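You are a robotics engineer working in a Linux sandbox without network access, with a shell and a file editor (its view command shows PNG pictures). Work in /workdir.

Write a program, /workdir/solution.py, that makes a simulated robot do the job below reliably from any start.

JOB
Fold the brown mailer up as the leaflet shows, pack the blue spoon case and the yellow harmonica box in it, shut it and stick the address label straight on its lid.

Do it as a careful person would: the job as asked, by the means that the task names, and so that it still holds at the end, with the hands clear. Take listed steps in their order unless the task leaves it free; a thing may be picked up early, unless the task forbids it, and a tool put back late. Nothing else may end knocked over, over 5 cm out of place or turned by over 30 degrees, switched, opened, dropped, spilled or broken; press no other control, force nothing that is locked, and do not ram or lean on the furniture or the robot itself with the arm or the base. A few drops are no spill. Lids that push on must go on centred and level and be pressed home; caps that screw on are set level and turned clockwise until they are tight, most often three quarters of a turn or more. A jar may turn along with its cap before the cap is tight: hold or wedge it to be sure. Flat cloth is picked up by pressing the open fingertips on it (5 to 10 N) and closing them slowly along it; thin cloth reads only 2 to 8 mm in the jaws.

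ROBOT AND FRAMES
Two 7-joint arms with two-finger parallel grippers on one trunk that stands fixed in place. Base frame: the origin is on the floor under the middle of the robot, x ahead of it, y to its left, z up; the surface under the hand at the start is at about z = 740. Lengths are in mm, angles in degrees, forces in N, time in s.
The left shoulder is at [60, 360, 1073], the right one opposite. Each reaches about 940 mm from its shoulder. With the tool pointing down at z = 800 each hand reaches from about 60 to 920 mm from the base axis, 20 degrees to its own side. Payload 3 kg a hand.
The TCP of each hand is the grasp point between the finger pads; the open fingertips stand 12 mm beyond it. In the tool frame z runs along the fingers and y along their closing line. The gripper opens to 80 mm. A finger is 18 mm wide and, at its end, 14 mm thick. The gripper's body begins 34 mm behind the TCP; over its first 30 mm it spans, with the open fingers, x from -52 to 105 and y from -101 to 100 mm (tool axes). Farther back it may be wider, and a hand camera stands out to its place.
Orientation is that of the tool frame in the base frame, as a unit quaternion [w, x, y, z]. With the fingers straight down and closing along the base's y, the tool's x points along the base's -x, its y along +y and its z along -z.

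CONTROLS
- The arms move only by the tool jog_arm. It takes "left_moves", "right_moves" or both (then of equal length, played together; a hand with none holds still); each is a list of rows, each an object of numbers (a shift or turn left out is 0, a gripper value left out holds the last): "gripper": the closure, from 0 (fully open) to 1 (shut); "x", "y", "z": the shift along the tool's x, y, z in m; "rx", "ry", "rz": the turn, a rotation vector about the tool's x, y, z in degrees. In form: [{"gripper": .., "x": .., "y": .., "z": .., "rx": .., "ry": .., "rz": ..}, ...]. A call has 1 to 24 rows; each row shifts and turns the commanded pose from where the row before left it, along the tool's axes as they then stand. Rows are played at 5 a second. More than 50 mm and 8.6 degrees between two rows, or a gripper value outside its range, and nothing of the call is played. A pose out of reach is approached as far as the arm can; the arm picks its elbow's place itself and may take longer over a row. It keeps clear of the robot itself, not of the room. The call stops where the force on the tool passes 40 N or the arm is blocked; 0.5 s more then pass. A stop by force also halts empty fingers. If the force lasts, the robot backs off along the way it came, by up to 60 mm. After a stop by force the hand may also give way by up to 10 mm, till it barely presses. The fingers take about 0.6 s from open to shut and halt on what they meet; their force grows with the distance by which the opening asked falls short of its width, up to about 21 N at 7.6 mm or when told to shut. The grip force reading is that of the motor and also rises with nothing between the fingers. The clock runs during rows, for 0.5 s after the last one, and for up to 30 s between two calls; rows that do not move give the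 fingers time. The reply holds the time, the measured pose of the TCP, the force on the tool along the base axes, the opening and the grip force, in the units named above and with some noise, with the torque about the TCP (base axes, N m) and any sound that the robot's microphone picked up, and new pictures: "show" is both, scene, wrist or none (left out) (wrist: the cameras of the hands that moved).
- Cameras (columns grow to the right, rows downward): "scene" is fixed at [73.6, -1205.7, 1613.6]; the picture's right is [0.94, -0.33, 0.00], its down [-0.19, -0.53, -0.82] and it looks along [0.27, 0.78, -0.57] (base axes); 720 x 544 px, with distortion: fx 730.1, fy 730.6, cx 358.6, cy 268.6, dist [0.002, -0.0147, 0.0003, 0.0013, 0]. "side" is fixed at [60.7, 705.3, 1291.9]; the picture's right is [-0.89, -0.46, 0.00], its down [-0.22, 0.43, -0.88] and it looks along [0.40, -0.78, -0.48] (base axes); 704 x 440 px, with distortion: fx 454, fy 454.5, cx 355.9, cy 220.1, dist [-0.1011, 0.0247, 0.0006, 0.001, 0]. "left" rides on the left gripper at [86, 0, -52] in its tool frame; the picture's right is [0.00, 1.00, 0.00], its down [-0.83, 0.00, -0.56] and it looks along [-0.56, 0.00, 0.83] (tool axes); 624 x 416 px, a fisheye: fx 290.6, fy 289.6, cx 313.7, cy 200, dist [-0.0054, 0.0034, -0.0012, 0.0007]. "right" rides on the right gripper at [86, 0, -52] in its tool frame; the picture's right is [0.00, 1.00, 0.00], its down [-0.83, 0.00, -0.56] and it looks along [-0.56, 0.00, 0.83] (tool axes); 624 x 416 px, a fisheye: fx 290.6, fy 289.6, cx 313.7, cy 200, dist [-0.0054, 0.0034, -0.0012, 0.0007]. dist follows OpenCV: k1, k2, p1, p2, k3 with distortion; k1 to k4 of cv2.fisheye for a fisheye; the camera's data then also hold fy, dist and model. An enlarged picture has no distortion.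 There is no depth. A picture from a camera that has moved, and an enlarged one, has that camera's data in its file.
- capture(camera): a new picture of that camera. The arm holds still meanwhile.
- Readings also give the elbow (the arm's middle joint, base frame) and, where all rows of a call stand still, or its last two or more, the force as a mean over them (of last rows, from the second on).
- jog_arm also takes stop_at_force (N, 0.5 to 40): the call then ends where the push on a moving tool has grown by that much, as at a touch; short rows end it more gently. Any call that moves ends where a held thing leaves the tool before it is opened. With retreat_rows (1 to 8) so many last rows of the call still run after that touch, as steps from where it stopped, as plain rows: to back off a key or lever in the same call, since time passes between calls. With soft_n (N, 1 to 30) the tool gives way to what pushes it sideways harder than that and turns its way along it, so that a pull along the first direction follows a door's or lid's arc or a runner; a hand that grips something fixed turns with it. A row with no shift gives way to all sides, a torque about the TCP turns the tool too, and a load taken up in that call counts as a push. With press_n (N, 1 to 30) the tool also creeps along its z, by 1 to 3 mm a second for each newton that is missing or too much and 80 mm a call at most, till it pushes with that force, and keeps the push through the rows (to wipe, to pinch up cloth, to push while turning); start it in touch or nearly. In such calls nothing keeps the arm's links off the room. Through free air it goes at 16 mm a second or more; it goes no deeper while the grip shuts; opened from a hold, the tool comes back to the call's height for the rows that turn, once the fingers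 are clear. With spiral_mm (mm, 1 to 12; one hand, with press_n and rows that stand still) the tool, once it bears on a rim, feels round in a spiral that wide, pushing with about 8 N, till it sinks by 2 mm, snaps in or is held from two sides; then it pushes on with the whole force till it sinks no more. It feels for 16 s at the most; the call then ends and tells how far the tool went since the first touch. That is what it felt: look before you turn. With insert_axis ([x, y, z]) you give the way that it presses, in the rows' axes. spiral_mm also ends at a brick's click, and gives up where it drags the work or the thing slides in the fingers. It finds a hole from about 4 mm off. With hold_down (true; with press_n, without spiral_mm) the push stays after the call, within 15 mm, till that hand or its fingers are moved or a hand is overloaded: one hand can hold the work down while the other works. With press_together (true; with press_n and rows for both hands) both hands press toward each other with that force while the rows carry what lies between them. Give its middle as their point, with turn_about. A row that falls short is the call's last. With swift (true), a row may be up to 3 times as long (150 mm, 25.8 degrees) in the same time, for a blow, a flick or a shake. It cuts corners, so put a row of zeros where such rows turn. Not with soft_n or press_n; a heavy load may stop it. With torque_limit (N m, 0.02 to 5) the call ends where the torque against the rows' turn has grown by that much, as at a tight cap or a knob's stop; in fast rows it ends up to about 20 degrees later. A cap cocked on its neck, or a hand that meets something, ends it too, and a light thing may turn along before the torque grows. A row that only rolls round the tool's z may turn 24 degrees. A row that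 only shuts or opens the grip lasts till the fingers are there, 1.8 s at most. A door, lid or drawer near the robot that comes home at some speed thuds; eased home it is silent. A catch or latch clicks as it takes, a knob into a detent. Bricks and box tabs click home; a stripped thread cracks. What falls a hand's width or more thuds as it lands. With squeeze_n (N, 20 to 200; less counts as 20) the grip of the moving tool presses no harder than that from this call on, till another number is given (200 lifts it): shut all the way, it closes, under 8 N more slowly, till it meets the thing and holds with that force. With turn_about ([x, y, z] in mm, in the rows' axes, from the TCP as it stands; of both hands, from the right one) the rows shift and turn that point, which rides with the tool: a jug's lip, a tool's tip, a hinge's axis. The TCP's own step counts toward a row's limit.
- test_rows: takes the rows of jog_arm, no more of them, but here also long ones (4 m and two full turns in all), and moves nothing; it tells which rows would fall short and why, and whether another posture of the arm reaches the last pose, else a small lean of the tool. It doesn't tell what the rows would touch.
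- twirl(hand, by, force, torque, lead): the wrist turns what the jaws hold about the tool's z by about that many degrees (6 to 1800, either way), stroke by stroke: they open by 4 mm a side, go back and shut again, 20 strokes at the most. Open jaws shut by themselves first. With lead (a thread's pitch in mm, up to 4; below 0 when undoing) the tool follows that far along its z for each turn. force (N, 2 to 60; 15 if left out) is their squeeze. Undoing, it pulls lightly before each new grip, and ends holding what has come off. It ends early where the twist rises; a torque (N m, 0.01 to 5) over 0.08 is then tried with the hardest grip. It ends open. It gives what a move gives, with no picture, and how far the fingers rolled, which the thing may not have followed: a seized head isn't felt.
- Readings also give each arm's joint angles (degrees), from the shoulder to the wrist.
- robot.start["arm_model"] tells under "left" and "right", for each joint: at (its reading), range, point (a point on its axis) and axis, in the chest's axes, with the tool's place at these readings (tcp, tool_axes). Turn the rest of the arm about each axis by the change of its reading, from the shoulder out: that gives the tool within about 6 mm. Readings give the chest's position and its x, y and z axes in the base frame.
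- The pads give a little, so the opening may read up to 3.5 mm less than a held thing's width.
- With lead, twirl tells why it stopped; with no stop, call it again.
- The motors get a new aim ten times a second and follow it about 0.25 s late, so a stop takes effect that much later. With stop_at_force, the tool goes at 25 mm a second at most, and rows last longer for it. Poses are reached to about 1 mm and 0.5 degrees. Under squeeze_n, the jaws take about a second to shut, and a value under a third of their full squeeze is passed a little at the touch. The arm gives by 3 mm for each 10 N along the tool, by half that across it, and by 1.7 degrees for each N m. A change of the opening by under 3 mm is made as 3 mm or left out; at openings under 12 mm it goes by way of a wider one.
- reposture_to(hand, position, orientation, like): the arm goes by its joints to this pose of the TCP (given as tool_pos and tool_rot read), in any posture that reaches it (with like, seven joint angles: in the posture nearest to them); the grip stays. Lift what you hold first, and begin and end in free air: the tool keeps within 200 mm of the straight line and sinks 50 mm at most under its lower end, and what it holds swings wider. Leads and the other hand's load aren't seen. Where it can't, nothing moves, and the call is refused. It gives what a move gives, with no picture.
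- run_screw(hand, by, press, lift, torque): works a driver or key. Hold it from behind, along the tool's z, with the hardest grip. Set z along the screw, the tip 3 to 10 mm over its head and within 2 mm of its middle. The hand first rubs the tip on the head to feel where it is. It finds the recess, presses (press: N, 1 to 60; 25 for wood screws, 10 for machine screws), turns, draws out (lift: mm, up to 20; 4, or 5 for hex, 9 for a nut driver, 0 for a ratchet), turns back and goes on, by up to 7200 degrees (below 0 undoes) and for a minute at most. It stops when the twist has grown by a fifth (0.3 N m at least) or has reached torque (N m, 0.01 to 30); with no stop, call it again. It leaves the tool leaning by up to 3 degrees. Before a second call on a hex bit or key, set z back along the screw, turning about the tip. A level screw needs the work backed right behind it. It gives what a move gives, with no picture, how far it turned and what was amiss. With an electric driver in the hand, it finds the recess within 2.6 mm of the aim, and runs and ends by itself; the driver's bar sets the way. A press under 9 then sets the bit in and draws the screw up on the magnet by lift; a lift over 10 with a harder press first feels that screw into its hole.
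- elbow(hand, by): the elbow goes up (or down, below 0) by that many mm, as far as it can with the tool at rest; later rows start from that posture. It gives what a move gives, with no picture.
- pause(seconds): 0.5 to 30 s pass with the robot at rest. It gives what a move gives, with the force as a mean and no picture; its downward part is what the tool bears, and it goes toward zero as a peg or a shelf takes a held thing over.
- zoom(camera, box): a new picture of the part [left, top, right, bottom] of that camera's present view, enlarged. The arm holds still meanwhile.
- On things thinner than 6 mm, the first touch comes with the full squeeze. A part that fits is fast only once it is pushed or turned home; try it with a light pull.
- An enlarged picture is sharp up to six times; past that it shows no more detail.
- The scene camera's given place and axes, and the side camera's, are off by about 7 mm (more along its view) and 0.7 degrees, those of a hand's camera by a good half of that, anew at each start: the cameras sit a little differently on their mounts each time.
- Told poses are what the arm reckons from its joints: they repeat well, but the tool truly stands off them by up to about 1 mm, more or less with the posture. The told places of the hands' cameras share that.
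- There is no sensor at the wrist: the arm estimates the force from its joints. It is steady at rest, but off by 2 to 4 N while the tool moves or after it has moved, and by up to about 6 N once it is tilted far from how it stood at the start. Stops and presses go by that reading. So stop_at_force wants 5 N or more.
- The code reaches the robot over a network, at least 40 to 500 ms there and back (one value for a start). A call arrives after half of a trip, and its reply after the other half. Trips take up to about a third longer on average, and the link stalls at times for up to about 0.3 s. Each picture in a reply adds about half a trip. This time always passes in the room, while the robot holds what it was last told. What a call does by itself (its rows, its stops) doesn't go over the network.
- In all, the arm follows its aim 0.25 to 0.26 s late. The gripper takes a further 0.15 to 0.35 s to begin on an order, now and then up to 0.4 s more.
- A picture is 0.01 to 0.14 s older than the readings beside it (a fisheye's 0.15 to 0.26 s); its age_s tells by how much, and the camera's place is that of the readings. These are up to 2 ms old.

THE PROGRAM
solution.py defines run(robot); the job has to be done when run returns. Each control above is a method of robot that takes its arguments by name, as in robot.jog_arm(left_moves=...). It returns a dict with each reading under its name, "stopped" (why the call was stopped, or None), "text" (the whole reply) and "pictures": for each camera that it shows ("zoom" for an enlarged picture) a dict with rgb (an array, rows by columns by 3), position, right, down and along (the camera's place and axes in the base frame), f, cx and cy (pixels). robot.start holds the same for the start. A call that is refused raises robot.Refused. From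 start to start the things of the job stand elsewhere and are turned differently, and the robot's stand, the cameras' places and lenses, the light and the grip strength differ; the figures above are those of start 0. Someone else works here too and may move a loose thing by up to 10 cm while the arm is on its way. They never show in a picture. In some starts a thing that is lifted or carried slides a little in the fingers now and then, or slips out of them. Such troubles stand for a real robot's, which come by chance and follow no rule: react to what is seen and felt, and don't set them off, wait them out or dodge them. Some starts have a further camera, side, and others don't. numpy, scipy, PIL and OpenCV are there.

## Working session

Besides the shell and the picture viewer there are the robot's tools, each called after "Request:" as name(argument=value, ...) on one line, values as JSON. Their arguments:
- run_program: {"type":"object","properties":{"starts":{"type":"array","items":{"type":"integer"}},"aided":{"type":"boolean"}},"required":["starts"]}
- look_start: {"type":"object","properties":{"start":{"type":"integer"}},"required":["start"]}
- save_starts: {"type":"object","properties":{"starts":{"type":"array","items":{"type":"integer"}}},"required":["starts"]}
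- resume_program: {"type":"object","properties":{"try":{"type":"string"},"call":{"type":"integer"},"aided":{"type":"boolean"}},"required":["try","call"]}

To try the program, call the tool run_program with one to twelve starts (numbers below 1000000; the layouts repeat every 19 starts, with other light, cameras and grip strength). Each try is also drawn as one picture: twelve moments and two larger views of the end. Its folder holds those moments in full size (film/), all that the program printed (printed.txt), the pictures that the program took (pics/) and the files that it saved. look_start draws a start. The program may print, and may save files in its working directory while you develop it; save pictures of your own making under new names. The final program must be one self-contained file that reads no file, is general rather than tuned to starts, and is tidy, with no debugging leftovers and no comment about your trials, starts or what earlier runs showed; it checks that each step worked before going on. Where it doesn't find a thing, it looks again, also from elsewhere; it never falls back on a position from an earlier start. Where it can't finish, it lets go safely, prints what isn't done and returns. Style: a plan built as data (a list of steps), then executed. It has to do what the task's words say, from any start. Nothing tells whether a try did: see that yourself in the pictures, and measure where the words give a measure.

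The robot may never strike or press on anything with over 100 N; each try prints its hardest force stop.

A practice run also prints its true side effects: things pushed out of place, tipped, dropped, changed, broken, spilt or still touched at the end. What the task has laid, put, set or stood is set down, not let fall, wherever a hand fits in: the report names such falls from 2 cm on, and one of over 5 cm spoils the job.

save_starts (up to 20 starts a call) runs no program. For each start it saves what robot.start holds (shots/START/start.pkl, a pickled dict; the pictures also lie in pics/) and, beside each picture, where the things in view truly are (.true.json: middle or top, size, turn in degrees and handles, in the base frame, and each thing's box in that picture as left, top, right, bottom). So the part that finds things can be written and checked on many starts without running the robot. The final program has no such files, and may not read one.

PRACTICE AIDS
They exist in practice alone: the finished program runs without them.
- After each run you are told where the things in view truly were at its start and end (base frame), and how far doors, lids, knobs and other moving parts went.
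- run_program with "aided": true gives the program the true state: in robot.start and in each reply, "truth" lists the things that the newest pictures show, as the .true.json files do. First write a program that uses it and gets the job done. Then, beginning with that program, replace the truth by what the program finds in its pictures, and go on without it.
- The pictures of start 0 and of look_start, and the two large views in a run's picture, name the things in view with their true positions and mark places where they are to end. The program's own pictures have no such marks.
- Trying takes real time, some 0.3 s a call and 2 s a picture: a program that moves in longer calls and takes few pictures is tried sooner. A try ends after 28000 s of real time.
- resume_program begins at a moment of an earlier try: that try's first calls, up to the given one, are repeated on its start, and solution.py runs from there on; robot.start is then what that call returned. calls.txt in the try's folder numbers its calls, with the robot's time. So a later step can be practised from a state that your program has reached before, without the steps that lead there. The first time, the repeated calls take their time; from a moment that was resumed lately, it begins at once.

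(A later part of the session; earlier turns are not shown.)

```bash
cd /workdir && cat v2/a_head.py v2/b_arms.py
```

```text
"""Fold the mailer, pack the spoon case and the harmonica box, shut it and label it.

Lengths are in mm, angles in degrees. Places on the mailer are given in its own frame: u along
its length (to the right as seen from its front), v toward its lid, z above the table. Moves are
written for the right side; `side` -1 mirrors them for the left hand.
"""
import copy
import itertools
import math
import re
from collections import namedtuple

import cv2
import numpy as np
from scipy.optimize import least_squares
from scipy.spatial.transform import Rotation

LEFT, RIGHT = -1, 1
NAME = {LEFT: "left", RIGHT: "right"}
UP = np.array([0.0, 0.0, 1.0])
TABLE = 740.0       # height of the table top
TIP = 12.0          # the fingertips stand this far beyond the TCP
TCP = (0, 0, 0)
BOARD = 2.8         # thickness of the card
HINGE = 60.4        # height of the lid's crease on the folded box
RIM = 61.8          # height of its walls
TRAY = 5.0          # height of the tray's floor
FEEDER = 75.0       # height of the label on its feeder
SQUARE = -90.0      # the turn at which the mailer's front faces the robot
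POSTURE = [-3, 0, 30, 138, 0, 46, -65]      # joint angles with the elbow swung a little outward

Pose = namedtuple("Pose", "p R width")


class Trouble(Exception):
    """A step did not do what it should."""


def require(condition, complaint):
    if not condition:
        raise Trouble(complaint)


# ---------------------------------------------------------------- geometry

def sin(deg):
    return np.sin(np.radians(deg))


def cos(deg):
    return np.cos(np.radians(deg))


def turn(x=0.0, y=0.0, z=0.0):
    """Rotation matrix of a rotation vector."""
    return cv2.Rodrigues(np.radians([x, y, z]))[0]


def turn_of(R):
    return Rotation.from_matrix(R).as_rotvec(degrees=True)


def wrap(deg, period=360.0):
    return (deg + period / 2) % period - period / 2


def span(first, last, step):
    return np.linspace(first, last, max(1, math.ceil(abs(last - first) / step - 1e-9)) + 1)


def arc(centre, radius, angle, sign=1):
    return centre[0] + sign * radius * cos(angle), centre[1] + radius * sin(angle)


def attitude(camera, lean=(0.0, 0.0)):
    """Fingers down, the hand's camera toward the azimuth `camera`, the wrist leant along `lean`."""
    return turn(-lean[1], lean[0]) @ turn(z=camera) @ np.diag([1.0, -1.0, -1.0])


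class Frame:
    """A place and a turn on the table."""

    def __init__(self, x, y, yaw, z=0.0):
        self.origin = np.array([x, y, TABLE + z])
        self.R = turn(z=yaw)

    @property
    def yaw(self):
        return math.degrees(math.atan2(self.R[1, 0], self.R[0, 0]))

    def world(self, point):
        return self.origin + np.asarray(point, float) @ self.R.T

    def local(self, point):
        return (point - self.origin) @ self.R

    def at(self, u, v, z=0.0, yaw=0.0):
        other = copy.copy(self)
        other.origin, other.R = self.world((u, v, z)), self.R @ turn(z=yaw)
        return other

    def toward(self, other, part):
        return self.at(*self.local(other.origin) * part, wrap(other.yaw - self.yaw) * part)

    def near(self, other, mm, deg):
        return np.linalg.norm(self.origin - other.origin) <= mm and abs(wrap(self.yaw - other.yaw)) <= deg

    def tipped(self, about, u=0.0, v=0.0):
        """This frame turned round its point `about` by so many degrees about u and v."""
        other = copy.copy(self)
        other.R = self.R @ turn(u, v)
        other.origin = self.world(about) - other.R @ np.asarray(about, float)
        return other

    def tool(self, side, point, camera, lean=(0, 0), width=None, contact=(0, 0, TIP)):
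        """The tool pose that puts the tool's point `contact` at `point`."""
        R = attitude(camera, lean)
        p = np.asarray(point, float) - R @ contact
        if side == LEFT:
            p, R = p * [-1, 1, 1], np.diag([-1, 1, 1]) @ R @ np.diag([1, -1, 1])
        return Pose(self.world(p), self.R @ R, width)

    def carry(self, pose, other):
        """Where a pose goes when this frame goes to the other."""
        return Pose(other.world(self.local(pose.p)), other.R @ self.R.T @ pose.R, pose.width)


# ---------------------------------------------------------------- arms

class Arms:
    """Turns lists of tool poses into jog rows, and keeps where each hand aims and what it holds."""

    def __init__(self, robot):
        self.robot = robot
        self.state = robot.start
        self.aim = {side: self.pose(side) for side in NAME}
        self.holds = dict.fromkeys(NAME)
        self.clicks = 0

    def pose(self, side):
        w, x, y, z = self.state[NAME[side] + "_tool_rot"]
        return Pose(np.array(self.state[NAME[side] + "_tool_pos"], float),
                    Rotation.from_quat([x, y, z, w]).as_matrix(), self.state[NAME[side] + "_width"])

    def force(self, side):
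        return np.array(self.state[NAME[side] + "_contact_force"], float)

    def call(self, control, **arguments):
        try:
            reply = getattr(self.robot, control)(**arguments)
        except self.robot.Refused as refusal:
            self.settle(NAME)
            raise Trouble(f"{control} was refused: {refusal}") from refusal
        if "left_tool_pos" in reply:
            self.state = reply
        self.clicks += len(re.findall(r"\bclick", "".join(re.findall(r"heard:.*", reply["text"]))))
        return reply

    def wait(self, seconds):
        self.call("pause", seconds=seconds)

    def joints(self, side):
        return np.array(self.state[NAME[side] + "_joint angles"], float)

    def raise_elbow(self, side):
        """The elbow wanders as the hand turns; this brings it back over the arm."""
        if not 0 < self.joints(side)[2] < 50:
            self.call("elbow", hand=NAME[side], by=200)

    def untwist(self, side, goal):
        """At a pose high in free air, take the posture that keeps the forearm clear of the other one."""
        if np.any(np.abs(self.joints(side) - POSTURE)[[2, 4]] > (8, 60)):
            x, y, z, w = Rotation.from_matrix(goal.R).as_quat()
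            self.call("reposture_to", hand=NAME[side], position=goal.p.tolist(), orientation=[w, x, y, z],
                      like=POSTURE)
            self.settle([side])

    def settle(self, sides):
        """After a stop the hands aim where they stand."""
        self.aim.update({side: self.pose(side)._replace(width=None) for side in sides})

    def go(self, side, *poses, **options):
        self.move({side: poses}, **options)

    def grip(self, side, width):
        self.go(side, self.aim[side]._replace(width=width))

    def shifted(self, side, shift, width=None):
        return Pose(self.aim[side].p + shift, self.aim[side].R, width)

    def move(self, paths, step=45.0):
        """Play the paths ({side: [Pose]}) together, at most `step` mm a row."""
        stops = self.stops(paths, step)
        done, count, halts = 0, len(next(iter(stops.values()))), 0
        while done < count:
            size = math.ceil((count - done) / math.ceil((count - done) / 24))
            reply = self.call("jog_arm", **{NAME[side] + "_moves": [self.row(side, stop) for stop in way[done:done + size]]
                                            for side, way in stops.items()})
            why = reply["stopped"]
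            miss = max(np.linalg.norm(self.pose(side).p - self.aim[side].p) for side in paths)
            if why or miss > 20 or "out of reach" in reply["text"]:
                self.settle(paths)
                halts += 1
                slip = re.search(r"in row (\d+) \((\w+) hand\): the held thing left", reply["text"])
                if slip and halts < 5 and not self.holds[LEFT if slip.group(2) == "left" else RIGHT]:
                    done += int(slip.group(1)) - 1      # card slid off a pad that only pushed it
                    continue
                require(not why and miss <= 20, why or "an arm fell short of its pose")
            done += size

    def stops(self, paths, step):
        stops, last = {side: [] for side in paths}, dict(self.aim)
        for i in range(max(map(len, paths.values()))):
            goals = {side: path[min(i, len(path) - 1)] for side, path in paths.items()}
            turns = {side: turn_of(last[side].R.T @ goal.R) for side, goal in goals.items()}
            rows = max(max(np.linalg.norm(goal.p - last[side].p) / step, np.linalg.norm(turns[side]) / 8.0)
                       for side, goal in goals.items())
            rows = max(1, math.ceil(rows - 1e-6))
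            for side, goal in goals.items():
                p, R, _ = last[side]
                stops[side] += [Pose(p + (goal.p - p) * k / rows, R @ turn(*turns[side] * k / rows), goal.width)
                                for k in range(1, rows + 1)]
            last.update(goals)
        return stops

    def row(self, side, goal):
        at = self.aim[side]
        numbers = np.r_[at.R.T @ (goal.p - at.p) / 1000, turn_of(at.R.T @ goal.R)]
        row = dict(zip(("x", "y", "z", "rx", "ry", "rz"), map(float, numbers)))
        if goal.width is not None:
            row["gripper"] = float(np.clip(1 - goal.width / 80, 0, 1))
        self.aim[side] = goal
        return row

    @staticmethod
    def swing(side, start, goal):
        """A straight path on which the wrist rolls the way that its last joint allows."""
        def split(R):
            axis = np.cross(-UP, R[:, 2])
            size = np.linalg.norm(axis)
            tilt = axis / (size + 1e-12) * math.degrees(math.atan2(size, -R[2, 2]))
            x = turn(*-tilt) @ R[:, 0]
            roll = side * math.degrees(math.atan2(-x[1], -x[0]))
            return np.r_[tilt, 180 + side * (wrap(roll - 80) + 80)]

        a, b = split(start.R), split(goal.R)
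        return [Pose(start.p + (goal.p - start.p) * part, turn(*mix[:3]) @ attitude(mix[3]), goal.width)
                for part in span(0, 1, 1 / 6)[1:] for mix in [a + (b - a) * part]]

    def travel(self, goals, height, **options):
        """Up to the height over the table, across, and down to the goals ({side: Pose})."""
        def aloft(pose):
            return pose._replace(p=np.r_[pose.p[:2], max(pose.p[2], TABLE + height)])

        tops = {side: aloft(self.shifted(side, 0)) for side in goals}
        self.move({side: [tops[side], *self.swing(side, tops[side], aloft(goal)), goal]
                   for side, goal in goals.items()}, **options)
        for side in goals:
            self.raise_elbow(side)

    def rise(self, goals):
        """Go up to poses high in free air ({side: Pose}), and end there in a good posture."""
        try:
            self.travel(goals, 150)
        except Trouble:
            require(all(self.pose(side).p[2] > TABLE + 130 for side in goals), "a hand cannot rise")
        for side, goal in goals.items():
            self.untwist(side, goal)
        if any(abs(self.pose(side).width - goal.width) > 5 for side, goal in goals.items()):
            self.move({side: [goal] for side, goal in goals.items()})

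    def press(self, poses, newtons):
        """Bring the tools down on what lies at the poses ({side: Pose}) till each bears so many newtons."""
        def sunk(depths):
            return {side: [pose._replace(p=pose.p - UP * depths[side])] for side, pose in poses.items()}

        self.move(sunk(dict.fromkeys(poses, -4)), step=8)
        idle = {side: self.force(side)[2] for side in poses}
        depths = dict.fromkeys(poses, 1.0)
        for _ in range(3):
            self.move(sunk(depths), step=1)
            lack = {side: newtons - self.force(side)[2] + idle[side] for side in poses}
            if max(map(abs, lack.values())) < 1.5:
                break
            depths = {side: depths[side] + lack[side] / 3.3 for side in poses}
```

```bash
cd /workdir && cat v2/c_sight.py v2/d_job.py
```

```text
# ---------------------------------------------------------------- shapes

Panel = namedtuple("Panel", "outline parent point axis", defaults=(None, None, None))


class Shape:
    """Flat panels joined by creases. They stand out in `tint`."""

    def __init__(self, name, tint, panels, thickness=0.0):
        self.name, self.tint, self.thickness = name, tint, thickness
        self.panels = {key: panel._replace(outline=self.dotted(panel.outline)) for key, panel in panels.items()}
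        self.owner = np.concatenate([[key] * len(panel.outline) for key, panel in self.panels.items()])

    @staticmethod
    def dotted(corners):
        corners = np.array(corners, float)
        sides = zip(corners, np.roll(corners, -1, 0))
        return np.array([a + (b - a) * t for a, b in sides for t in span(0, 1, 5 / np.linalg.norm(b - a))[:-1]])

    def loops(self, frame, bends, eye):
        """Each panel's outline in the room, on the face that is turned toward the eye."""
        placed, loops = {None: (frame.R, frame.origin)}, []
        for key, panel in self.panels.items():
            R, shift = placed[panel.parent]
            if bends.get(key):
                bend = turn(*np.multiply(panel.axis, bends[key]))
                R, shift = R @ bend, shift + R @ (panel.point - bend @ panel.point)
            placed[key] = R, shift
            loop = panel.outline @ R.T + shift
            loops.append(loop + R[:, 2] * math.copysign(self.thickness / 2, (eye - loop[0]) @ R[:, 2]))
        return loops


def oblong(u0, u1, v0, v1):
    return [(u0, v0), (u1, v0), (u1, v1), (u0, v1)]


def mailer_panels():
    def across(outline, parent, v):
        return Panel([(a, b, BOARD / 2) for a, b in outline], parent, (0, v, BOARD / 2), (np.sign(v), 0, 0))

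    def along(side, outline, parent, u):
        return Panel([(side * a, b, BOARD / 2) for a, b in outline], parent, (side * u, 0, BOARD / 2), (0, -side, 0))

    notch = [(10 * cos(a), 10 * sin(a) - 123) for a in (180, 135, 90, 45, 0)]
    corner = [(88, 247.7), (88, 278), (85, 288.5), (77, 296.5), (66, 299.2)]
    ear = [(100, 66), (160, 66), (160, 104.3), (133, 120.5), (100, 121)]
    tab = [(169.1, 61), (226, 59), (226, 45), (229, 45), (229, 22), (226, 22)]
    wing = [(92, 240.2), (142, 222.2), (142, 182), (138, 169.5), (126.3, 150), (112, 133), (92, 126)]
    panels = {
        "base": across(oblong(-103.3, 103.3, -64, 64), None, 64),
        "front": across([(-100, -123), *notch, (100, -123), (100, -64), (-100, -64)], "base", -64),
        "back": across(oblong(-100, 100, 64, 123), "base", 64),
        "lid": across(oblong(-92, 92, 123, 247.7), "back", 123),
        "tuck": across(corner + [(-a, b) for a, b in corner[::-1]], "lid", 247.7)}
    for side, name in NAME.items():
        panels.update({
            name + " front ear": along(side, [(a, -b) for a, b in ear], "front", 100),
            name + " back ear": along(side, ear, "back", 100),
            name + " wall": along(side, oblong(103.3, 162.3, -66, 66), "base", 103.3),
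            name + " top": along(side, oblong(162.3, 169.1, -61, 61), name + " wall", 162.3),
            name + " inner": along(side, tab + [(a, -b) for a, b in tab[::-1]], name + " top", 169.1),
            name + " wing": along(side, wing, "lid", 92)})
    return panels


def block(name, tint, length, width, height=0.0):
    plan = oblong(-length / 2, length / 2, -width / 2, width / 2)
    faces = {"top": Panel([(u, v, height) for u, v in plan])}
    for k in range(4 if height else 0):
        a, b = plan[k - 1], plan[k]
        faces[f"side {k}"] = Panel([(*a, 0), (*b, 0), (*b, height), (*a, height)])
    shape = Shape(name, tint, faces)
    shape.width, shape.height = width, height
    return shape


def brown(red, green, blue):
    return np.clip(190 * (red - 0.85 * green) / (green + 40), 0, 60)


def navy(red, green, blue):
    return np.clip(blue - red, 0, 25)


def yellow(red, green, blue):
    return np.maximum(green - 0.7 * blue, 0)


def white(red, green, blue):
    return blue


MAILER = Shape("the mailer", brown, mailer_panels(), BOARD)
SPOON_CASE = block("the spoon case", navy, 120, 42, 22)
HARMONICA_BOX = block("the harmonica box", yellow, 110, 34, 24)
LABEL = block("the label", white, 66, 95)


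# ---------------------------------------------------------------- sight

Fit = namedtuple("Fit", "frame bends support")


class View:
    """One picture of a hand's fisheye; `trims` holds each camera's offset from its told place."""

    def __init__(self, picture, side, trims):
        self.lens, self.side, self.trims = picture, side, trims
        self.rgb = cv2.GaussianBlur(np.asarray(picture["rgb"], np.float32), (0, 0), 0.6)
        self.axes = np.column_stack([picture[key] for key in ("right", "down", "along")])
        self.eye = np.array(picture["position"], float)

    def pixels(self, points):
        trim = self.trims[self.side]
        x, y, z = np.moveaxis(((points - self.eye) @ self.axes - trim[:3]) @ turn(*trim[3:]), -1, 0)
        off = np.hypot(x, y) + 1e-9
        angle = np.minimum(np.arctan2(off, z), 1.6)
        scale = angle * np.polyval([*self.lens["dist"][::-1], 1], angle ** 2) / off
        return np.stack([self.lens["cx"] + self.lens["f"] * x * scale,
                         self.lens["cy"] + self.lens["fy"] * y * scale], -1)

    @staticmethod
    def sample(image, pixels):
        pixels = pixels.astype(np.float32)
        return cv2.remap(image, pixels[..., 0], pixels[..., 1], cv2.INTER_LINEAR, borderValue=(np.nan,) * 3)

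    def tinted(self, shape):
        """The picture in the shape's tint, with print and creases smoothed away."""
        return cv2.morphologyEx(shape.tint(*cv2.split(self.rgb)), cv2.MORPH_CLOSE, np.ones((7, 7), np.uint8))

    def surfaces(self, mailer):
        """1 where the picture shows card, -1 where it shows the table, whose colour is taken beside the mailer."""
        red, green, blue = np.moveaxis(cv2.GaussianBlur(self.rgb, (0, 0), 1.0) + 4, -1, 0)
        warmth, chill = np.log(red / green), np.log(blue / green)
        beside = cv2.dilate(mailer, np.ones((31, 31))) > cv2.dilate(mailer, np.ones((9, 9)))
        if not beside.any():
            return 0 * mailer
        warmth, chill = warmth - np.percentile(warmth[beside], 35), chill - np.median(chill[beside])
        burnt = red > 0.92 * np.percentile(red, 99.8)
        table = (warmth < 0.07) & (chill < 0.2) & ~burnt
        card = (burnt | (warmth > 0.17)) & (warmth < 0.6) & (chill < 0.1)
        return np.float32(card) - table

    def face(self, frame, margin):
        """The print on the frame's plane, a pixel to the mm, as large as the label and a margin round it."""
        u, v = np.meshgrid(np.arange(-33 - margin, 34 + margin), np.arange(-47 - margin, 48 + margin))
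        grey = np.nan_to_num(self.sample(self.rgb[..., 1], self.pixels(frame.world(np.dstack([u, v, 0 * u])))))
        return cv2.GaussianBlur(grey, (0, 0), 1) / (cv2.GaussianBlur(grey, (0, 0), 5) + 1)

    def cover(self, loops):
        mask = np.zeros(self.rgb.shape[:2], np.uint8)
        for loop in loops:
            cv2.fillPoly(mask, [np.round(self.pixels(loop) * 8).astype(np.int32)], 1, shift=3)
        return mask.astype(np.float32)

    def edges(self, shape, frame, bends, reach):
        """For the shape's silhouette: its points' numbers, their normals, and the edge seen near each."""
        loops = shape.loops(frame, bends, self.eye)
        rings = [self.pixels(loop) for loop in loops]
        spots = np.concatenate(rings)
        normals = np.concatenate([np.roll(ring, 1, 0) - np.roll(ring, -1, 0) for ring in rings])[:, ::-1] * (1, -1)
        normals /= np.linalg.norm(normals, axis=1, keepdims=True) + 1e-9
        line = lambda steps: spots[:, None] + normals[:, None] * np.reshape(steps, (1, -1, 1))
        covered = self.sample(self.cover(loops), line([-5, -2.5, 2.5, 5])) @ np.array([0.25, 0.25, -0.25, -0.25])
        normals *= np.sign(np.nan_to_num(covered))[:, None]
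        steps = np.arange(-reach - 2, reach + 2.1, 0.5)
        profile = self.sample(self.tinted(shape), line(steps))
        drop = np.nan_to_num(profile[:, :-6] - profile[:, 6:])
        peak = np.clip(drop.argmax(1), 1, drop.shape[1] - 2)
        before, top, after = (drop[np.arange(len(drop)), peak + k] for k in (-1, 0, 1))
        found = steps[peak + 3] + 0.25 * (after - before) / np.maximum(2 * top - before - after, 1e-3)
        found[(top < 7) | (top < np.maximum(before, after))] = np.nan
        chosen = np.flatnonzero(np.abs(covered) > 0.45)
        return chosen, normals[chosen], (spots + normals * found[:, None])[chosen]


def fit(views, shape, frame, bends=None, loose=None, trim=False, reaches=(12, 8, 5, 3, 3)):
    """Lay the shape's silhouette on the pictures by its place, its turn and what is named in `loose`
    (bends, or "z" for its height, each with its spread); with `trim`, also by the cameras' offsets."""
    bends, loose = bends or {}, loose or {}
    spread = np.array([30, 30, 10, 1, *loose.values(), *([3, 3, 3, 0.4, 0.4, 0.4] * 2 if trim else [])], float)

    def posed(x):
        change = dict(zip(loose, x[4:]))
        if trim:
            views[0].trims.update({LEFT: x[-12:-6], RIGHT: x[-6:]})
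        return (frame.at(x[0], x[1], change.get("z", 0), x[2]),
                {key: bends.get(key, 0) + change.get(key, 0) for key in shape.panels})

    def misses(x):
        place = posed(x)
        return np.concatenate([((seen - view.pixels(np.concatenate(shape.loops(*place, view.eye))[chosen]))
                                * normals).sum(1) - x[3] for view, (chosen, normals, seen) in zip(views, edges)])

    x = np.zeros(len(spread))
    for reach in reaches:
        edges = [view.edges(shape, *posed(x), reach) for view in views]
        soft = reach / 4
        x = least_squares(lambda x: np.r_[soft * np.arctan(np.nan_to_num(misses(x)) / soft), x / spread],
                          x, x_scale=spread, max_nfev=8).x
    hits = np.abs(np.nan_to_num(misses(x), nan=9)) < 1.5
    owners = np.concatenate([shape.owner[chosen] for chosen, _, _ in edges])
    support = {key: hits[owners == key].mean() for key in shape.panels if (owners == key).sum() >= 5}
    return Fit(*posed(x), {**support, "all": hits.sum() / max(len(hits), 30)})


def nearby(view, shape, frame, bends):
    """The place within 12 cm of the frame at which the shape's silhouette stands out most."""
    chosen, normals, _ = view.edges(shape, frame, bends, 2)
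    points = frame.local(np.concatenate(shape.loops(frame, bends, view.eye))[chosen])
    image, astride = view.tinted(shape), normals[:, None] * [[-5], [5]]

    def contrast(place):
        return np.nansum(view.sample(image, view.pixels(place.world(points))[:, None] + astride) @ np.float32([1, -1]))

    shifts = span(-120, 120, 6)
    return max((frame.at(u, v, 0, yaw) for u, v, yaw in itertools.product(shifts, shifts, span(-18, 18, 6))),
               key=contrast)


def recognise(view, face, frame):
    """The frame near the given one, and in its plane, where the picture shows this face; or None."""
    scores = {yaw: cv2.matchTemplate(view.face(frame.at(0, 0, 0, yaw), 25), face, cv2.TM_CCOEFF_NORMED)
              for yaw in span(-30, 30, 1)}
    yaw = max(scores, key=lambda yaw: scores[yaw].max())
    _, score, _, corner = cv2.minMaxLoc(scores[yaw])
    shift = np.array(corner) - np.array(scores[yaw].shape[::-1]) // 2
    #@ print('      face %.2f' % score, shift, yaw)
    return frame.at(0, 0, 0, yaw).at(*shift) if score > 0.45 else None


CELL = 4.0
GRID = np.stack(np.meshgrid(np.arange(140, 1000, CELL), np.arange(-760, 640, CELL)), -1)
REACH = {side: (GRID[..., 0] > 250) & (GRID[..., 0] < 770) & (side * GRID[..., 1] < -60) for side in NAME}


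def plan_view(view, image, z):
    """The image as it falls on the level plane z above the table, over GRID."""
    return view.sample(image, view.pixels(np.dstack([GRID, np.full(GRID.shape[:2], TABLE + z)])))


def footprint(outlines):
    """The cells of GRID under the outlines."""
    mask = np.zeros(GRID.shape[:2], np.uint8)
    for outline in outlines:
        cv2.fillPoly(mask, [np.round((outline[:, :2] - GRID[0, 0]) / CELL).astype(np.int32)], 1)
    return mask > 0


def stencil(outlines, radius):
    """The outlines (x, y about the middle) drawn in cells."""
    half = math.ceil(radius / CELL)
    mask = np.zeros((2 * half + 1,) * 2, np.uint8)
    for outline in outlines:
        cv2.fillPoly(mask, [np.round((outline[:, :2] / CELL + half) * 8).astype(np.int32)], 1, shift=3)
    return mask


def candidates(views, shape, z, period, allowed=True):
    """For each view, the two places on the plane z where the shape's outline stands out most; best first."""
    flat = shape.loops(Frame(0, 0, 0), {}, UP * 2000)
    radius = np.linalg.norm(np.concatenate(flat)[:, :2], axis=1).max() + 5 * CELL
    top = np.concatenate(flat)[:, 2].max() - TABLE
    kernels = {}
    for yaw in np.arange(0, period, 6.0):
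        inside = stencil([loop @ turn(z=yaw).T for loop in flat], radius)
        rim = inside - cv2.erode(inside, np.ones((9, 9), np.uint8))
        ring = cv2.dilate(inside, np.ones((7, 7), np.uint8)) - inside
        kernels[yaw] = np.float32(rim / rim.sum() - ring / ring.sum())
    found = []
    for view in views:
        image = plan_view(view, view.tinted(shape), z + top)
        seen = np.isfinite(image)
        image[~seen] = np.nanmedian(image)
        scores = np.array([cv2.filter2D(image, -1, kernel) * (seen & allowed) for kernel in kernels.values()])
        for _ in range(2):
            k, row, column = np.unravel_index(scores.argmax(), scores.shape)
            found.append((scores.max(), Frame(*GRID[row, column], list(kernels)[k], z), view))
            scores[:, np.linalg.norm(GRID - GRID[row, column], axis=-1) < radius] = 0
    return [(frame, view) for _, frame, view in sorted(found, key=lambda entry: -entry[0])]


# ---------------------------------------------------------------- what the robot knows

def watching(frame, side, height=230):
    """From here the hand's camera overlooks the frame."""
    x, y, _ = frame.world((0, 20, 0))
    return Frame(max(x, 440), y, SQUARE).tool(side, (140, 0, height), 0, width=80)


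class Job(Arms):
    """The arms, with what has been seen."""

    def __init__(self, robot):
        super().__init__(robot)
        self.trims = {side: np.zeros(6) for side in NAME}
        self.box = None         # the mailer's frame
        self.bends = {}         # its creases
        self.locked = set()     # the sides whose tabs have clicked home
        self.clear = None       # bare table, over GRID
        self.seen = {}          # where the other things were last seen
        self.face = None        # the label's print
        self.views = []

    def photograph(self, *sides):
        self.wait(0.5)
        self.views = [View(self.call("capture", camera=NAME[side])["pictures"][NAME[side]], side, self.trims)
                      for side in sides]
        return self.views

    def look(self, *sides, loose=None):
        """Find the mailer anew with these hands, and measure the bends named in `loose`: each is given
        with its spread, or with several angles at which it may stand."""
        sides = sides or [side for side in NAME if not self.holds[side]]
        loose = loose or {}
        spreads = {key: 8 if np.ndim(value) else value for key, value in loose.items()}
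        doubts = {key: value for key, value in loose.items() if np.ndim(value)}
        guesses = [{**self.bends, **dict(zip(doubts, angles))} for angles in zip(*doubts.values())]
        for height in (230, 330):
            self.rise({side: watching(self.box, side, height) for side in sides})
            views = self.photograph(*sides)
            fits = [fit(views, MAILER, self.box, bends, spreads) for bends in guesses or [self.bends]]
            found = max(fits, key=self.merit)
            if self.merit(found) < 0.45:
                start = nearby(views[0], MAILER, self.box, found.bends)
                fits += [fit(views, MAILER, start, bends, spreads) for bends in guesses or [self.bends]]
                found = max(fits, key=self.merit)
            #@ self.fitted(found)
            if self.merit(found) > 0.22:
                self.box, self.bends = found.frame, found.bends
                return
        raise Trouble("the mailer is not to be seen as it should lie")

    def merit(self, found):
        """How much of a fit's silhouette lies on edges, less a toll for bare table seen inside it."""
        covers = [view.cover(MAILER.loops(found.frame, found.bends, view.eye)) for view in self.views]
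        bare = sum((cover * (view.surfaces(cover) < 0)).sum() for view, cover in zip(self.views, covers))
        return found.support["all"] - 3 * bare / (sum(map(np.sum, covers)) + 1)

    def outline(self, view, bends=()):
        return view.cover(MAILER.loops(self.box, {**self.bends, **dict(bends)}, view.eye))

    def shows(self, bends, instead):
        """Whether the last pictures show the mailer with these bends rather than with the others."""
        votes = area = 0
        for view in self.views:
            a, b = self.outline(view, bends), self.outline(view, instead)
            votes += ((a - b) * view.surfaces(np.maximum(a, b))).sum()
            area += np.abs(a - b).sum()
        #@ print(f'      shows {list(bends)[0]} {votes / (area + 1):.2f} of {area:.0f}')
        return votes > -0.1 * area

    def site(self, patches, x, y):
        """The square place nearest to x, y where the patches (u0, u1, v0, v1) fall on bare table."""
        kernel = stencil([np.array(oblong(*patch)) @ turn(z=SQUARE)[:2, :2].T for patch in patches], 400)
        blocked = cv2.filter2D(np.float32(~self.clear), -1, np.float32(kernel))
        stretch = np.maximum(np.linalg.norm(GRID - (60, 360), axis=-1) - 650, 0)       # of the left arm
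        cost = 4 * blocked + np.linalg.norm((GRID - (x, y)) * (2.5, 1), axis=-1) + 3 * stretch
        cost[GRID[..., 0] > 560] = np.inf
        #@ print('      site', GRID.reshape(-1, 2)[cost.argmin()], 'blocked', round(blocked.flat[cost.argmin()]))
        return Frame(*GRID.reshape(-1, 2)[cost.argmin()], SQUARE)

    def route(self, goal):
        """Frames on a way to the goal along which the mailer sweeps as little as may be but bare table."""
        points = self.box.local(np.concatenate(MAILER.loops(self.box, self.bends, 2000 * UP)))
        low = points[points[:, 2] < 40]
        blocked = cv2.dilate(np.uint8(~self.clear), np.ones((7, 7), np.uint8))

        def way(via):
            return [a.toward(b, part) for a, b in ((self.box, via), (via, goal)) for part in span(0, 1, 0.2)[1:]]

        def cost(via):
            cells = (np.concatenate([frame.world(low) for frame in way(via)])[:, :2] - GRID[0, 0]) / CELL
            swept = np.ravel_multi_index(np.round(cells).astype(int).T[::-1], blocked.shape, mode="clip")
            legs = np.linalg.norm([via.origin - self.box.origin, via.origin - goal.origin], axis=1)
            return blocked.flat[np.unique(swept)].sum() + 0.25 * np.hypot(legs, 10).sum()

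        shifts = span(-75, 75, 25)
        via = min((self.box.toward(goal, part).at(u, v) for part in (0.5, 0.2, 0.8) for u in shifts for v in shifts),
                  key=cost)
        #@ print('      via', self.box.origin[:2], round(self.box.yaw), via.origin[:2], goal.origin[:2], 'cost %.0f instead of %.0f' % (cost(via), cost(self.box.toward(goal, .5))))
        return way(via)


def detect(views, shape, z, period, allowed=True):
    """The frame of a thing that lies flat on the plane z, or None."""
    fits = [fit([view], shape, start, reaches=(8, 5, 3, 3))
            for start, view in candidates(views, shape, z, period, allowed)[:4]]
    found = max(fits, key=lambda f: f.support["all"])
    #@ print(f'      {shape.name} at', found.frame.origin, 'supports', *['%.2f' % f.support['all'] for f in fits])
    return found.frame if found.support["all"] > 0.5 else None


def find(job, shape, side, z, above):
    """Look at a thing from the pose `above` it till it is seen twice in the same place.
    Where it is missing, look over the table from high up."""
    lookouts = [Frame(x, -side * y, SQUARE).tool(side, (0, 0, 340), camera, width=80)
                for x, y, camera in ((480, 330, -90), (520, 120, -90), (520, 200, 180), (480, 480, -90), (500, -60, 0))]
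    for _ in range(10):
        place, job.seen[shape.name] = job.seen[shape.name], None
        require(place or lookouts, f"{shape.name} was not found")
        job.travel({side: above(place) if place else lookouts.pop(0)}, z + 130)
        found = job.seen[shape.name] = detect(job.photograph(side), shape, z, 180, REACH[side])
        #@ job.spotted(shape, found)
        if found and place and np.linalg.norm(found.origin - place.origin) < 25:
            return found
    raise Trouble(f"{shape.name} does not lie still")


def upright(label):
    """The label lies on its feeder with its top away from the robot."""
    return label.at(0, 0, 0, wrap(label.yaw - SQUARE, 180) + SQUARE - label.yaw)


def survey(job):
    """Find the blank, trim the hand cameras on it, and map the bare table and the other things."""
    views = []
    for x, y in ((480, -40), (420, -140), (560, 40)):
        over = Frame(x, y, SQUARE)
        job.travel({side: over.tool(side, (200, 0, 370), -90, (0, 15), 80) for side in NAME}, 250)
        views += job.photograph(*NAME)
        job.box = detect(job.views, MAILER, 0, 360)
        if job.box:
            break
    require(job.box, "the flat mailer was not found")
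    x, y, _ = job.box.world((0, 40, 0))
    over = Frame(np.clip(x, 440, 560), np.clip(y, -140, 40), SQUARE)
    for camera, height in ((65, 250), (0, 290)):
        job.travel({side: over.tool(side, (170, 0, height), camera, width=80) for side in NAME}, 250)
        views += job.photograph(*NAME)
    found = fit(views, MAILER, job.box, trim=True)
    #@ job.fitted(found); print('      trims', job.trims[LEFT], job.trims[RIGHT])
    require(found.support["all"] > 0.7, "the views of the blank disagree")
    job.box, job.bends = found.frame, found.bends

    bare = sum(np.float32(plan_view(view, view.surfaces(job.outline(view)), 0) < -0.5) for view in views) > 0
    blank = footprint(MAILER.loops(job.box, {}, UP * 2000))
    clear = cv2.morphologyEx(np.uint8(blank | bare), cv2.MORPH_CLOSE, np.ones((5, 5), np.uint8))
    job.clear = cv2.morphologyEx(clear, cv2.MORPH_OPEN, np.ones((7, 7), np.uint8)) > 0
    for shape, z, side in ((SPOON_CASE, TRAY, LEFT), (HARMONICA_BOX, TRAY, LEFT), (LABEL, FEEDER, RIGHT)):
        job.seen[shape.name] = detect(views, shape, z, 180, ~job.clear & REACH[side])
        #@ job.spotted(shape, job.seen[shape.name])
    if job.seen[LABEL.name]:        # its dark feeder is easily taken for table
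        job.clear &= ~footprint([upright(job.seen[LABEL.name]).world([(u, v, 0) for u, v in oblong(-62, 62, -26, 97)])])
    #@ job.save_map()
```

```bash
cd /workdir && cat v2/e_fold.py
```

```text
# ---------------------------------------------------------------- folding

# The patches of bare table that the mailer and the hands need at each stage.
FLAT_ROOM = [(-238, 238, -70, 70), (-170, 170, -130, 250), (-100, 100, 0, 310), (-30, 30, -150, 0)]
BACK_ROOM = [(-238, 238, -70, 70), (-170, 170, 0, 250), (-100, 100, 0, 310), (60, 240, 200, 340)]
SIDE_ROOM = [(-238, 238, -70, 70), (-200, 200, 0, 175)]
BOX_ROOM = [(-200, 200, -80, 200), (-120, 120, 0, 240)]


def drag(job, way):
    """Slide the blank along the frames, caged by a fingertip in each notch between back ear and lid wing.
    The fingertips feel for the table, and then keep just clear of it."""
    def notch(frame, side, out, z):
        return frame.tool(side, (133 + out, 133.5 + 0.6 * out, z), 0, width=0)

    job.travel({side: notch(job.box, side, 10, 15) for side in NAME}, 120)
    job.press({side: notch(job.box, side, 10, 0) for side in NAME}, 4)
    level = {side: job.pose(side).p[2] - TABLE - TIP + 1.7 for side in NAME}
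    z = dict(level)
    job.move({side: [notch(job.box, side, 10, z[side])] for side in NAME})
    for frames in ([job.box], way[:3], way[3:6], way[6:]):
        for side in NAME:
            z[side] += 0.7 * (level[side] + TABLE + TIP - job.pose(side).p[2])
        job.move({side: [notch(frame, side, 0, z[side]) for frame in frames] for side in NAME}, step=10)
        job.box = frames[-1]
    job.move({side: [notch(job.box, side, 4, z[side]), notch(job.box, side, 4, 20)] for side in NAME}, step=10)


def lay_square(job):
    site = job.site(FLAT_ROOM, 425, -40)
    for _ in range(4):
        job.look()
        if job.box.near(site, 12, 3):
            return
        drag(job, job.route(site))
    job.look()
    require(job.box.near(site, 30, 8), "the blank does not follow the fingertips")


def edge_push(box, v, z, lean=0):
    return box.tool(LEFT, (0, v, z), -90, (0, -lean), 0, (-9, 0, TIP))


def prise_front(job):
    """From touching the table, skim up to the flat front wall and lift its edge till the crease gives.
    The blank slides a little; gives the v at which the crease ends up."""
    def push(v, z):
        return edge_push(job.box, v, z)

    def tips():
        return job.box.local(job.pose(LEFT).p) + (0, 9, -TIP)

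    table = z = tips()[2]
    job.go(LEFT, push(-131, z), step=0.7)
    while tips()[2] < table + 0.25 and z < table + 2:
        z += 0.3
        job.go(LEFT, push(-131, z))
    idle = job.force(LEFT)
    for v in span(-128.5, -111, 2.5):
        job.go(LEFT, push(v, z), step=0.8)
        if (job.force(LEFT) - idle) @ job.box.R[:, 1] < -8.5:
            break
    #@ job.log('load', 0)
    crease = min(tips()[1] + 59, -59)
    job.go(LEFT, *(push(*arc((crease, z), crease - v, a, -1)) for a in (1.5, 3, 6, 10, 15, 20, 25, 30, 35, 40, 44)))
    #@ job.log('lift')
    _, v, height = tips()
    crease = np.clip(v + math.sqrt(max(59 ** 2 - (height - z) ** 2, 0)), -64, -48)
    job.go(LEFT, *(push(*arc((crease, z), radius, a, -1)) for radius, a in ((58, 38), (60, 32), (62, 26), (66, 20))),
           push(crease - 68, 18))
    return crease


def raise_front(job):
    """The right hand holds the floor down; the left one lifts the wall's edge by friction and folds it over."""
    box, crease = job.box, -64
    if job.bends["front"] > 75:
        return

    def hold(up):
        return box.tool(RIGHT, (0, 30, BOARD + up), -90, (0, 42), 60, (-9, 0, TIP))

    def fold(a):
        return edge_push(box, *arc((crease - 4, BOARD), 44, a, -1), np.interp(a, [70, 130], [20, 30]))

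    job.travel({RIGHT: hold(20), LEFT: edge_push(box, -131, 20)}, 120)
    job.move({RIGHT: [hold(4)], LEFT: [edge_push(box, -131, 4)]}, step=10)
    job.move({RIGHT: [hold(-4.5)], LEFT: [edge_push(box, -131, -3)]}, step=0.9)
    if job.bends["front"] < 9:
        crease = prise_front(job)
    job.go(LEFT, edge_push(box, crease - 68, 9, 20), edge_push(box, crease - 56, 9, 20), *map(fold, span(12, 164, 6)))
    job.wait(3)
    #@ job.log('over')
    job.go(LEFT, *map(fold, span(156, 70, 8)))
    job.go(RIGHT, hold(8), step=3)
    job.move({LEFT: [box.tool(LEFT, (60, -100, 120), -90, (5, -15))], RIGHT: [box.tool(RIGHT, (70, 40, 100), -90, (5, 25))]})
    job.bends.update({"front": 88, "left front ear": -30, "right front ear": -30})
    job.look(loose={"front": 8, "left front ear": 15, "right front ear": 15})
    require(job.shows({"front": 88}, {"front": 45}), "the front wall does not stand")


def take_front(job, side):
    """Pinch the front wall; if the lid's weight has tipped the floor up, bring that down."""
    def grip(width, up=0, tilt=job.bends["base"]):
        return job.box.tipped((0, 64, BOARD / 2), u=tilt).tool(side, (76, -64, 47 + up), 0, (10, 0), width, TCP)

    if job.holds[side] == "front":
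        return
    job.travel({side: grip(40, 40)}, 120)
    job.go(side, grip(40), step=15)
    job.grip(side, 0)
    job.wait(0.5)
    job.holds[side] = "front"
    #@ job.log('pinch', 0)
    require(1.5 < job.pose(side).width < 6, "the front wall is not in the jaws")
    if job.bends["base"]:
        job.go(side, *(grip(0, 0, a) for a in span(job.bends["base"], 0, 4)))
        job.bends["base"] = 0


def release(job, side):
    """Let go of the mailer, and stand by at the side."""
    what, job.holds[side] = job.holds[side], None
    if what == "tuck":
        job.go(side, *(tuck_grip(job.box, side, a, 92) for a in span(LID_HELD, LID_AT_REST, 4)))
        job.bends.update({"lid": LID_AT_REST - 90, "tuck": 64})
    if what == "rim":
        job.go(side, job.shifted(side, 8 * UP), step=3)
    elif what:
        job.grip(side, 40)
    if what:
        job.go(side, job.shifted(side, -45 * job.aim[side].R[:, 2]))
        standby = job.box.tool(side, (200, 120 if what == "tuck" else -30, 170 if what == "tuck" else 130), 0, (10, 0))
        job.go(side, *job.swing(side, job.aim[side], standby))


def carry(job, side, goal, loose=None):
    """Slide the mailer by its front wall, and keep hold of it."""
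    take_front(job, side)
    if not job.box.near(goal, 10, 2):
        held, box = job.aim[side], job.box
        way = [place.at(0, 0, 1.5) for place in job.route(goal)] + [goal]
        job.go(side, *(box.carry(held, place) for place in way), step=20)
        job.box = goal
    job.raise_elbow(side)
    held = job.box
    job.look(loose=loose)
    require(1.5 < job.pose(side).width < 6, "the front wall has slipped out of the jaws")
    require(abs(wrap(job.box.yaw - held.yaw)) < 4, "the mailer has caught on something")


def crease_back(job):
    """The right hand holds the back wall on the table while the left one swings the floor up by its front wall."""
    if job.bends["back"] > 21:
        return
    carry(job, LEFT, job.site(BACK_ROOM, 425, -40), HANGING_LID)
    box, held = job.box, job.aim[LEFT]
    hold = box.tool(RIGHT, (66, 92, BOARD), 90, (0, 18), 34, (9, 0, TIP))

    def lifted(a):
        return box.carry(held, box.tipped((0, 64, BOARD / 2), u=-a).tipped((0, -64, BOARD / 2), u=a / 6))

    job.travel({RIGHT: hold._replace(p=hold.p + 20 * UP)}, 140)
    job.press({RIGHT: hold}, 12)
    #@ job.log('held')
    job.go(LEFT, *map(lifted, span(0, 66, 4)))
    job.wait(3)
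    #@ job.log('lifted')
    job.go(LEFT, *map(lifted, span(66, 40, 4)))
    job.go(RIGHT, job.shifted(RIGHT, 8 * UP), step=3)
    job.go(RIGHT, job.shifted(RIGHT, box.R @ (60, 0, 40)), job.shifted(RIGHT, box.R @ (200, 0, 100)))
    job.go(LEFT, *map(lifted, span(40, 0, 4)))
    job.bends.update({"front": 89, "back": 29})
    job.look(loose=HANGING_LID)
    require(job.bends["back"] > 21, "the back wall has not bent")


def raise_back(job):
    """The left hand holds the floor down; the right one sweeps the lid far over, and the back wall with it."""
    if job.bends["back"] > 48:
        return
    site = job.site(BACK_ROOM, 425, -40)
    if job.holds[LEFT] != "front" or not job.box.near(site, 30, 8):
        carry(job, LEFT, site, HANGING_LID)
    box, rest = job.box, max(job.bends["back"], 27)
    hold = box.tool(LEFT, (78, -12, BOARD), -90, (0, -22), 70, (9, 0, TIP))

    def behind(a, out=0):
        v, z = arc((64, BOARD / 2), 203, a)
        u, up = np.interp(a, [68, 90], [79, 65]), np.interp(a, [68, 90, 135], [-27, -5, 6])
        return box.tool(RIGHT, (u + out, v + 18 * sin(a), z + up), 0, (38, 0), 0)

    job.travel({RIGHT: behind(rest - 7, 60)}, 170)
    job.go(RIGHT, behind(rest - 7), behind(rest + 2), step=8)
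    #@ job.log('under')
    release(job, LEFT)
    job.travel({LEFT: hold._replace(p=hold.p + box.R @ (0, 10, 25))}, 140)
    job.press({LEFT: hold}, 15)
    #@ job.log('held')
    job.go(RIGHT, *map(behind, span(rest + 2, 112, 3)))
    job.wait(8)
    #@ job.log('over')
    job.go(RIGHT, *map(behind, span(112, 50, 5)), behind(50, 90))
    job.go(LEFT, job.shifted(LEFT, 8 * UP), job.shifted(LEFT, box.R @ (0, 10, 25)), step=5)
    job.look(loose={**HANGING_LID, "back": (30, 45, 60)})
    require(job.bends["back"] > 45, "the back wall does not stand")


HANGING_LID = {"back": 8, "lid": 3}
SEESAW = {"back": (0, 15, 28, 45, 60, 15, 30), "base": (0, 0, 0, 0, 0, -15, -30), "lid": 3}

# Fingertip paths round the ears: u, v, z, the camera's azimuth, and the lean along u and v.
BACK_EAR = [(176, 122, 75, -10, 15, 8), (163, 120, 46, -10, 20, 8), (151, 116, 22, -10, 25, 8),
            (149, 83, 26, -10, 25, 8), (147, 66, 31, -20, 22, 5), (139, 52, 35, -30, 18, 3),
            (126, 41, 37, -40, 15, 0), (110, 35, 37, -48, 12, 0), (94, 35, 37, -58, 8, 0),
            (79, 41, 36, -70, 5, 0), (68, 54, 34, -80, 5, 0), (68, 58, 33, -80, 5, 0)]
FRONT_EAR = [(*point, 0, 10, 0) for point in [
    (137, -116, 80), (137, -116, 35), (148, -76, 35), (146, -53, 35), (136, -37, 35), (120, -26, 35),
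    (106, -22, 35), (96, -20, 35), (84, -21, 35), (71, -27, 35), (68, -31, 35)]]


def fold_ears(job, side):
    """Bend both ears of one side far inward, so that they spring back to square."""
    release(job, side)
    carry(job, -side, job.site(SIDE_ROOM + [(side * 190, side * 298, 55, 130)], 520, 0), HANGING_LID)
    ears = [NAME[side] + " back ear", NAME[side] + " front ear"]
    for way in (BACK_EAR, FRONT_EAR):
        poses = [job.box.tool(side, (u, v, z), camera, lean, 0) for u, v, z, camera, *lean in way]
        job.travel({side: poses[0]}, 110)
        job.go(side, *poses[1:-4], step=12)
        job.go(side, *poses[-4:], step=8)
        job.wait(3)
        #@ job.log('ear')
        job.go(side, *poses[:-7:-1], poses[-6]._replace(p=poses[-6].p + job.box.R @ (side * 20, 0, 60)))
    job.bends.update(dict.fromkeys(ears, 92))
    job.look(loose=HANGING_LID)
    for ear in ears:
        require(job.shows({ear: 92}, {ear: -20}), f"the {ear} is not turned in")


def take_ear(job, side):
    """Pinch a back ear and set the back wall upright by it."""
    def grip(width, wall=job.bends["back"], up=0):
        return job.box.tipped((0, 64, BOARD / 2), u=wall - 90).tool(side, (100, 28, 43 + up), -90, (0, -8), width, TCP)

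    job.travel({side: grip(36)._replace(p=job.box.world((side * 100, 30, 110)))}, 110)
    job.go(side, grip(36, up=25), grip(36), step=12)
    job.grip(side, 0)
    job.holds[side] = "ear"
    job.go(side, *(grip(0, a) for a in span(job.bends["back"], 97, 4)))
    #@ job.log('righted')
    require(1.5 < job.pose(side).width < 6, "the back ear is not in the jaws")
    job.bends.update({"back": 92})


def fold_side(job, side):
    """The other hand rolls the mailer so that this one gets under the side; it raises the wall, folds
    the inner wall down between its fingers, and presses the tabs into their slots."""
    box, held = job.box, job.aim[-side]

    def holder(roll):
        return box.carry(held, box.tipped((-side * 103, 0, 0), v=-side * roll))

    def finger(u, z, camera, lean, width=0):
        return box.tool(side, (u, -29, z), camera, (lean, 0), width, (0, width / 2, TIP))

    def jaws(*way):
        return [finger(u, z, -90, lean, width) for u, z, lean, width in way]

    def astride(z, width):
        return box.tool(side, (100, -29, z), -90, width=width)

    if job.bends[NAME[side] + " wall"] > 28:        # raised before, and sprung half back
        job.travel({side: finger(230, 125, -90, 15)}, 150)
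        job.go(side, *jaws((225, 62, 15, 0), (180, 68, 20, 0), (140, 74, 25, 0), (112, 80, 28, 0), (98, 84, 30, 0)), step=6)
        job.go(side, *jaws(*((98, 84, 30, width) for width in span(0, 66, 11))))
        job.go(side, *jaws((98, 82, 38, 62), (79, 76, 38, 62), (62, 72, 38, 62), (62, 65, 32, 58)), step=4)
    else:
        job.travel({side: finger(255, 110, 0, 25)}, 120)
        job.move({side: [finger(255, 100, 0, 25), finger(250, 90, 0, 25)], -side: [holder(12), holder(24)]}, step=12)
        #@ job.log('rolled')
        job.go(side, finger(212, 90, 0, 25), finger(205, 108, 0, 25), step=8)
        job.move({side: [finger(u, z, 0, 25) for u, z in ((197, 115), (186, 111), (177, 96), (162, 86))],
                  -side: [holder(a) for a in (18, 12, 6, 0)]}, step=4)
        job.go(side, finger(147, 98, -30, 25), finger(120, 108, -60, 30),
               *jaws((87, 104, 35, 0), (83, 100, 36, 25), (80, 96, 36, 60)), step=5)
        job.go(side, *jaws((73, 85, 35, 60), (62, 65, 32, 58)), step=4)
    #@ job.log('astride')
    job.go(side, *jaws((60, 52, 26, 55), (58, 38, 20, 53), (60, 25, 12, 48), (70, 19, 4, 36)), step=3)
    #@ job.log('240')
    job.go(side, *jaws((80, 17, 0, 26)), step=2)
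    #@ job.log('250')
    job.clicks = 0
    for _ in range(6):
        job.go(side, *jaws((87, 19.5, 0, 18)), step=1.5)
        job.go(side, *jaws((97.5, 24, 2, 4)), step=1.5)
        if job.pose(side).width > 11:
            job.wait(2)
        #@ job.log('shut')
        require(7 < job.pose(side).width < 24, f"the {NAME[side]} wall is not in the jaws")
        z = 12
        while not job.clicks and z > 1 and job.force(side)[2] < (29 if job.pose(side).width < 11.5 else 18):
            job.go(side, *jaws((97.5, z, 0, 4)), step=1)
            #@ job.log(f'z{z:.0f}', 0)
            z -= np.clip((32 - job.force(side)[2]) / 3.3, 1, 4)
        job.go(side, astride(17, 16))
        if job.clicks:
            break
    require(job.clicks, f"the tabs of the {NAME[side]} side do not click home")
    job.locked.add(side)
    job.bends.update({NAME[side] + part: 90 for part in (" wall", " top", " inner")}, back=90, front=90, lid=0)
    job.go(side, astride(9.5, 16), step=1.5)
    #@ job.log('seated')
    job.go(side, astride(20, 26))
    job.go(side, astride(90, 26))


def any_side(side):
    """The ways in which a side may stand: flat, sprung back from some stage of its folding, or shut."""
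    parts = {" wall": (5, 45, 50, 52, 90), " top": (0, 10, 40, 56, 80), " inner": (0, 5, 10, 45, 100)}
    return {NAME[side] + part: angles for part, angles in parts.items()}


def fold_first_side(job):
    if RIGHT not in job.locked:
        carry(job, RIGHT, job.site(SIDE_ROOM, 520, 0), HANGING_LID)
        take_ear(job, LEFT)
        release(job, RIGHT)
        job.look(loose={"back": 3})
        fold_side(job, RIGHT)
    job.look()


def fold_second_side(job):
    if LEFT not in job.locked:
        take_front(job, RIGHT)
        release(job, LEFT)
        job.look()
        fold_side(job, LEFT)
    job.look()
    for name in NAME.values():
        require(job.shows({name + " wall": 90}, {name + " wall": 50}), f"the {name} side has sprung open")
```

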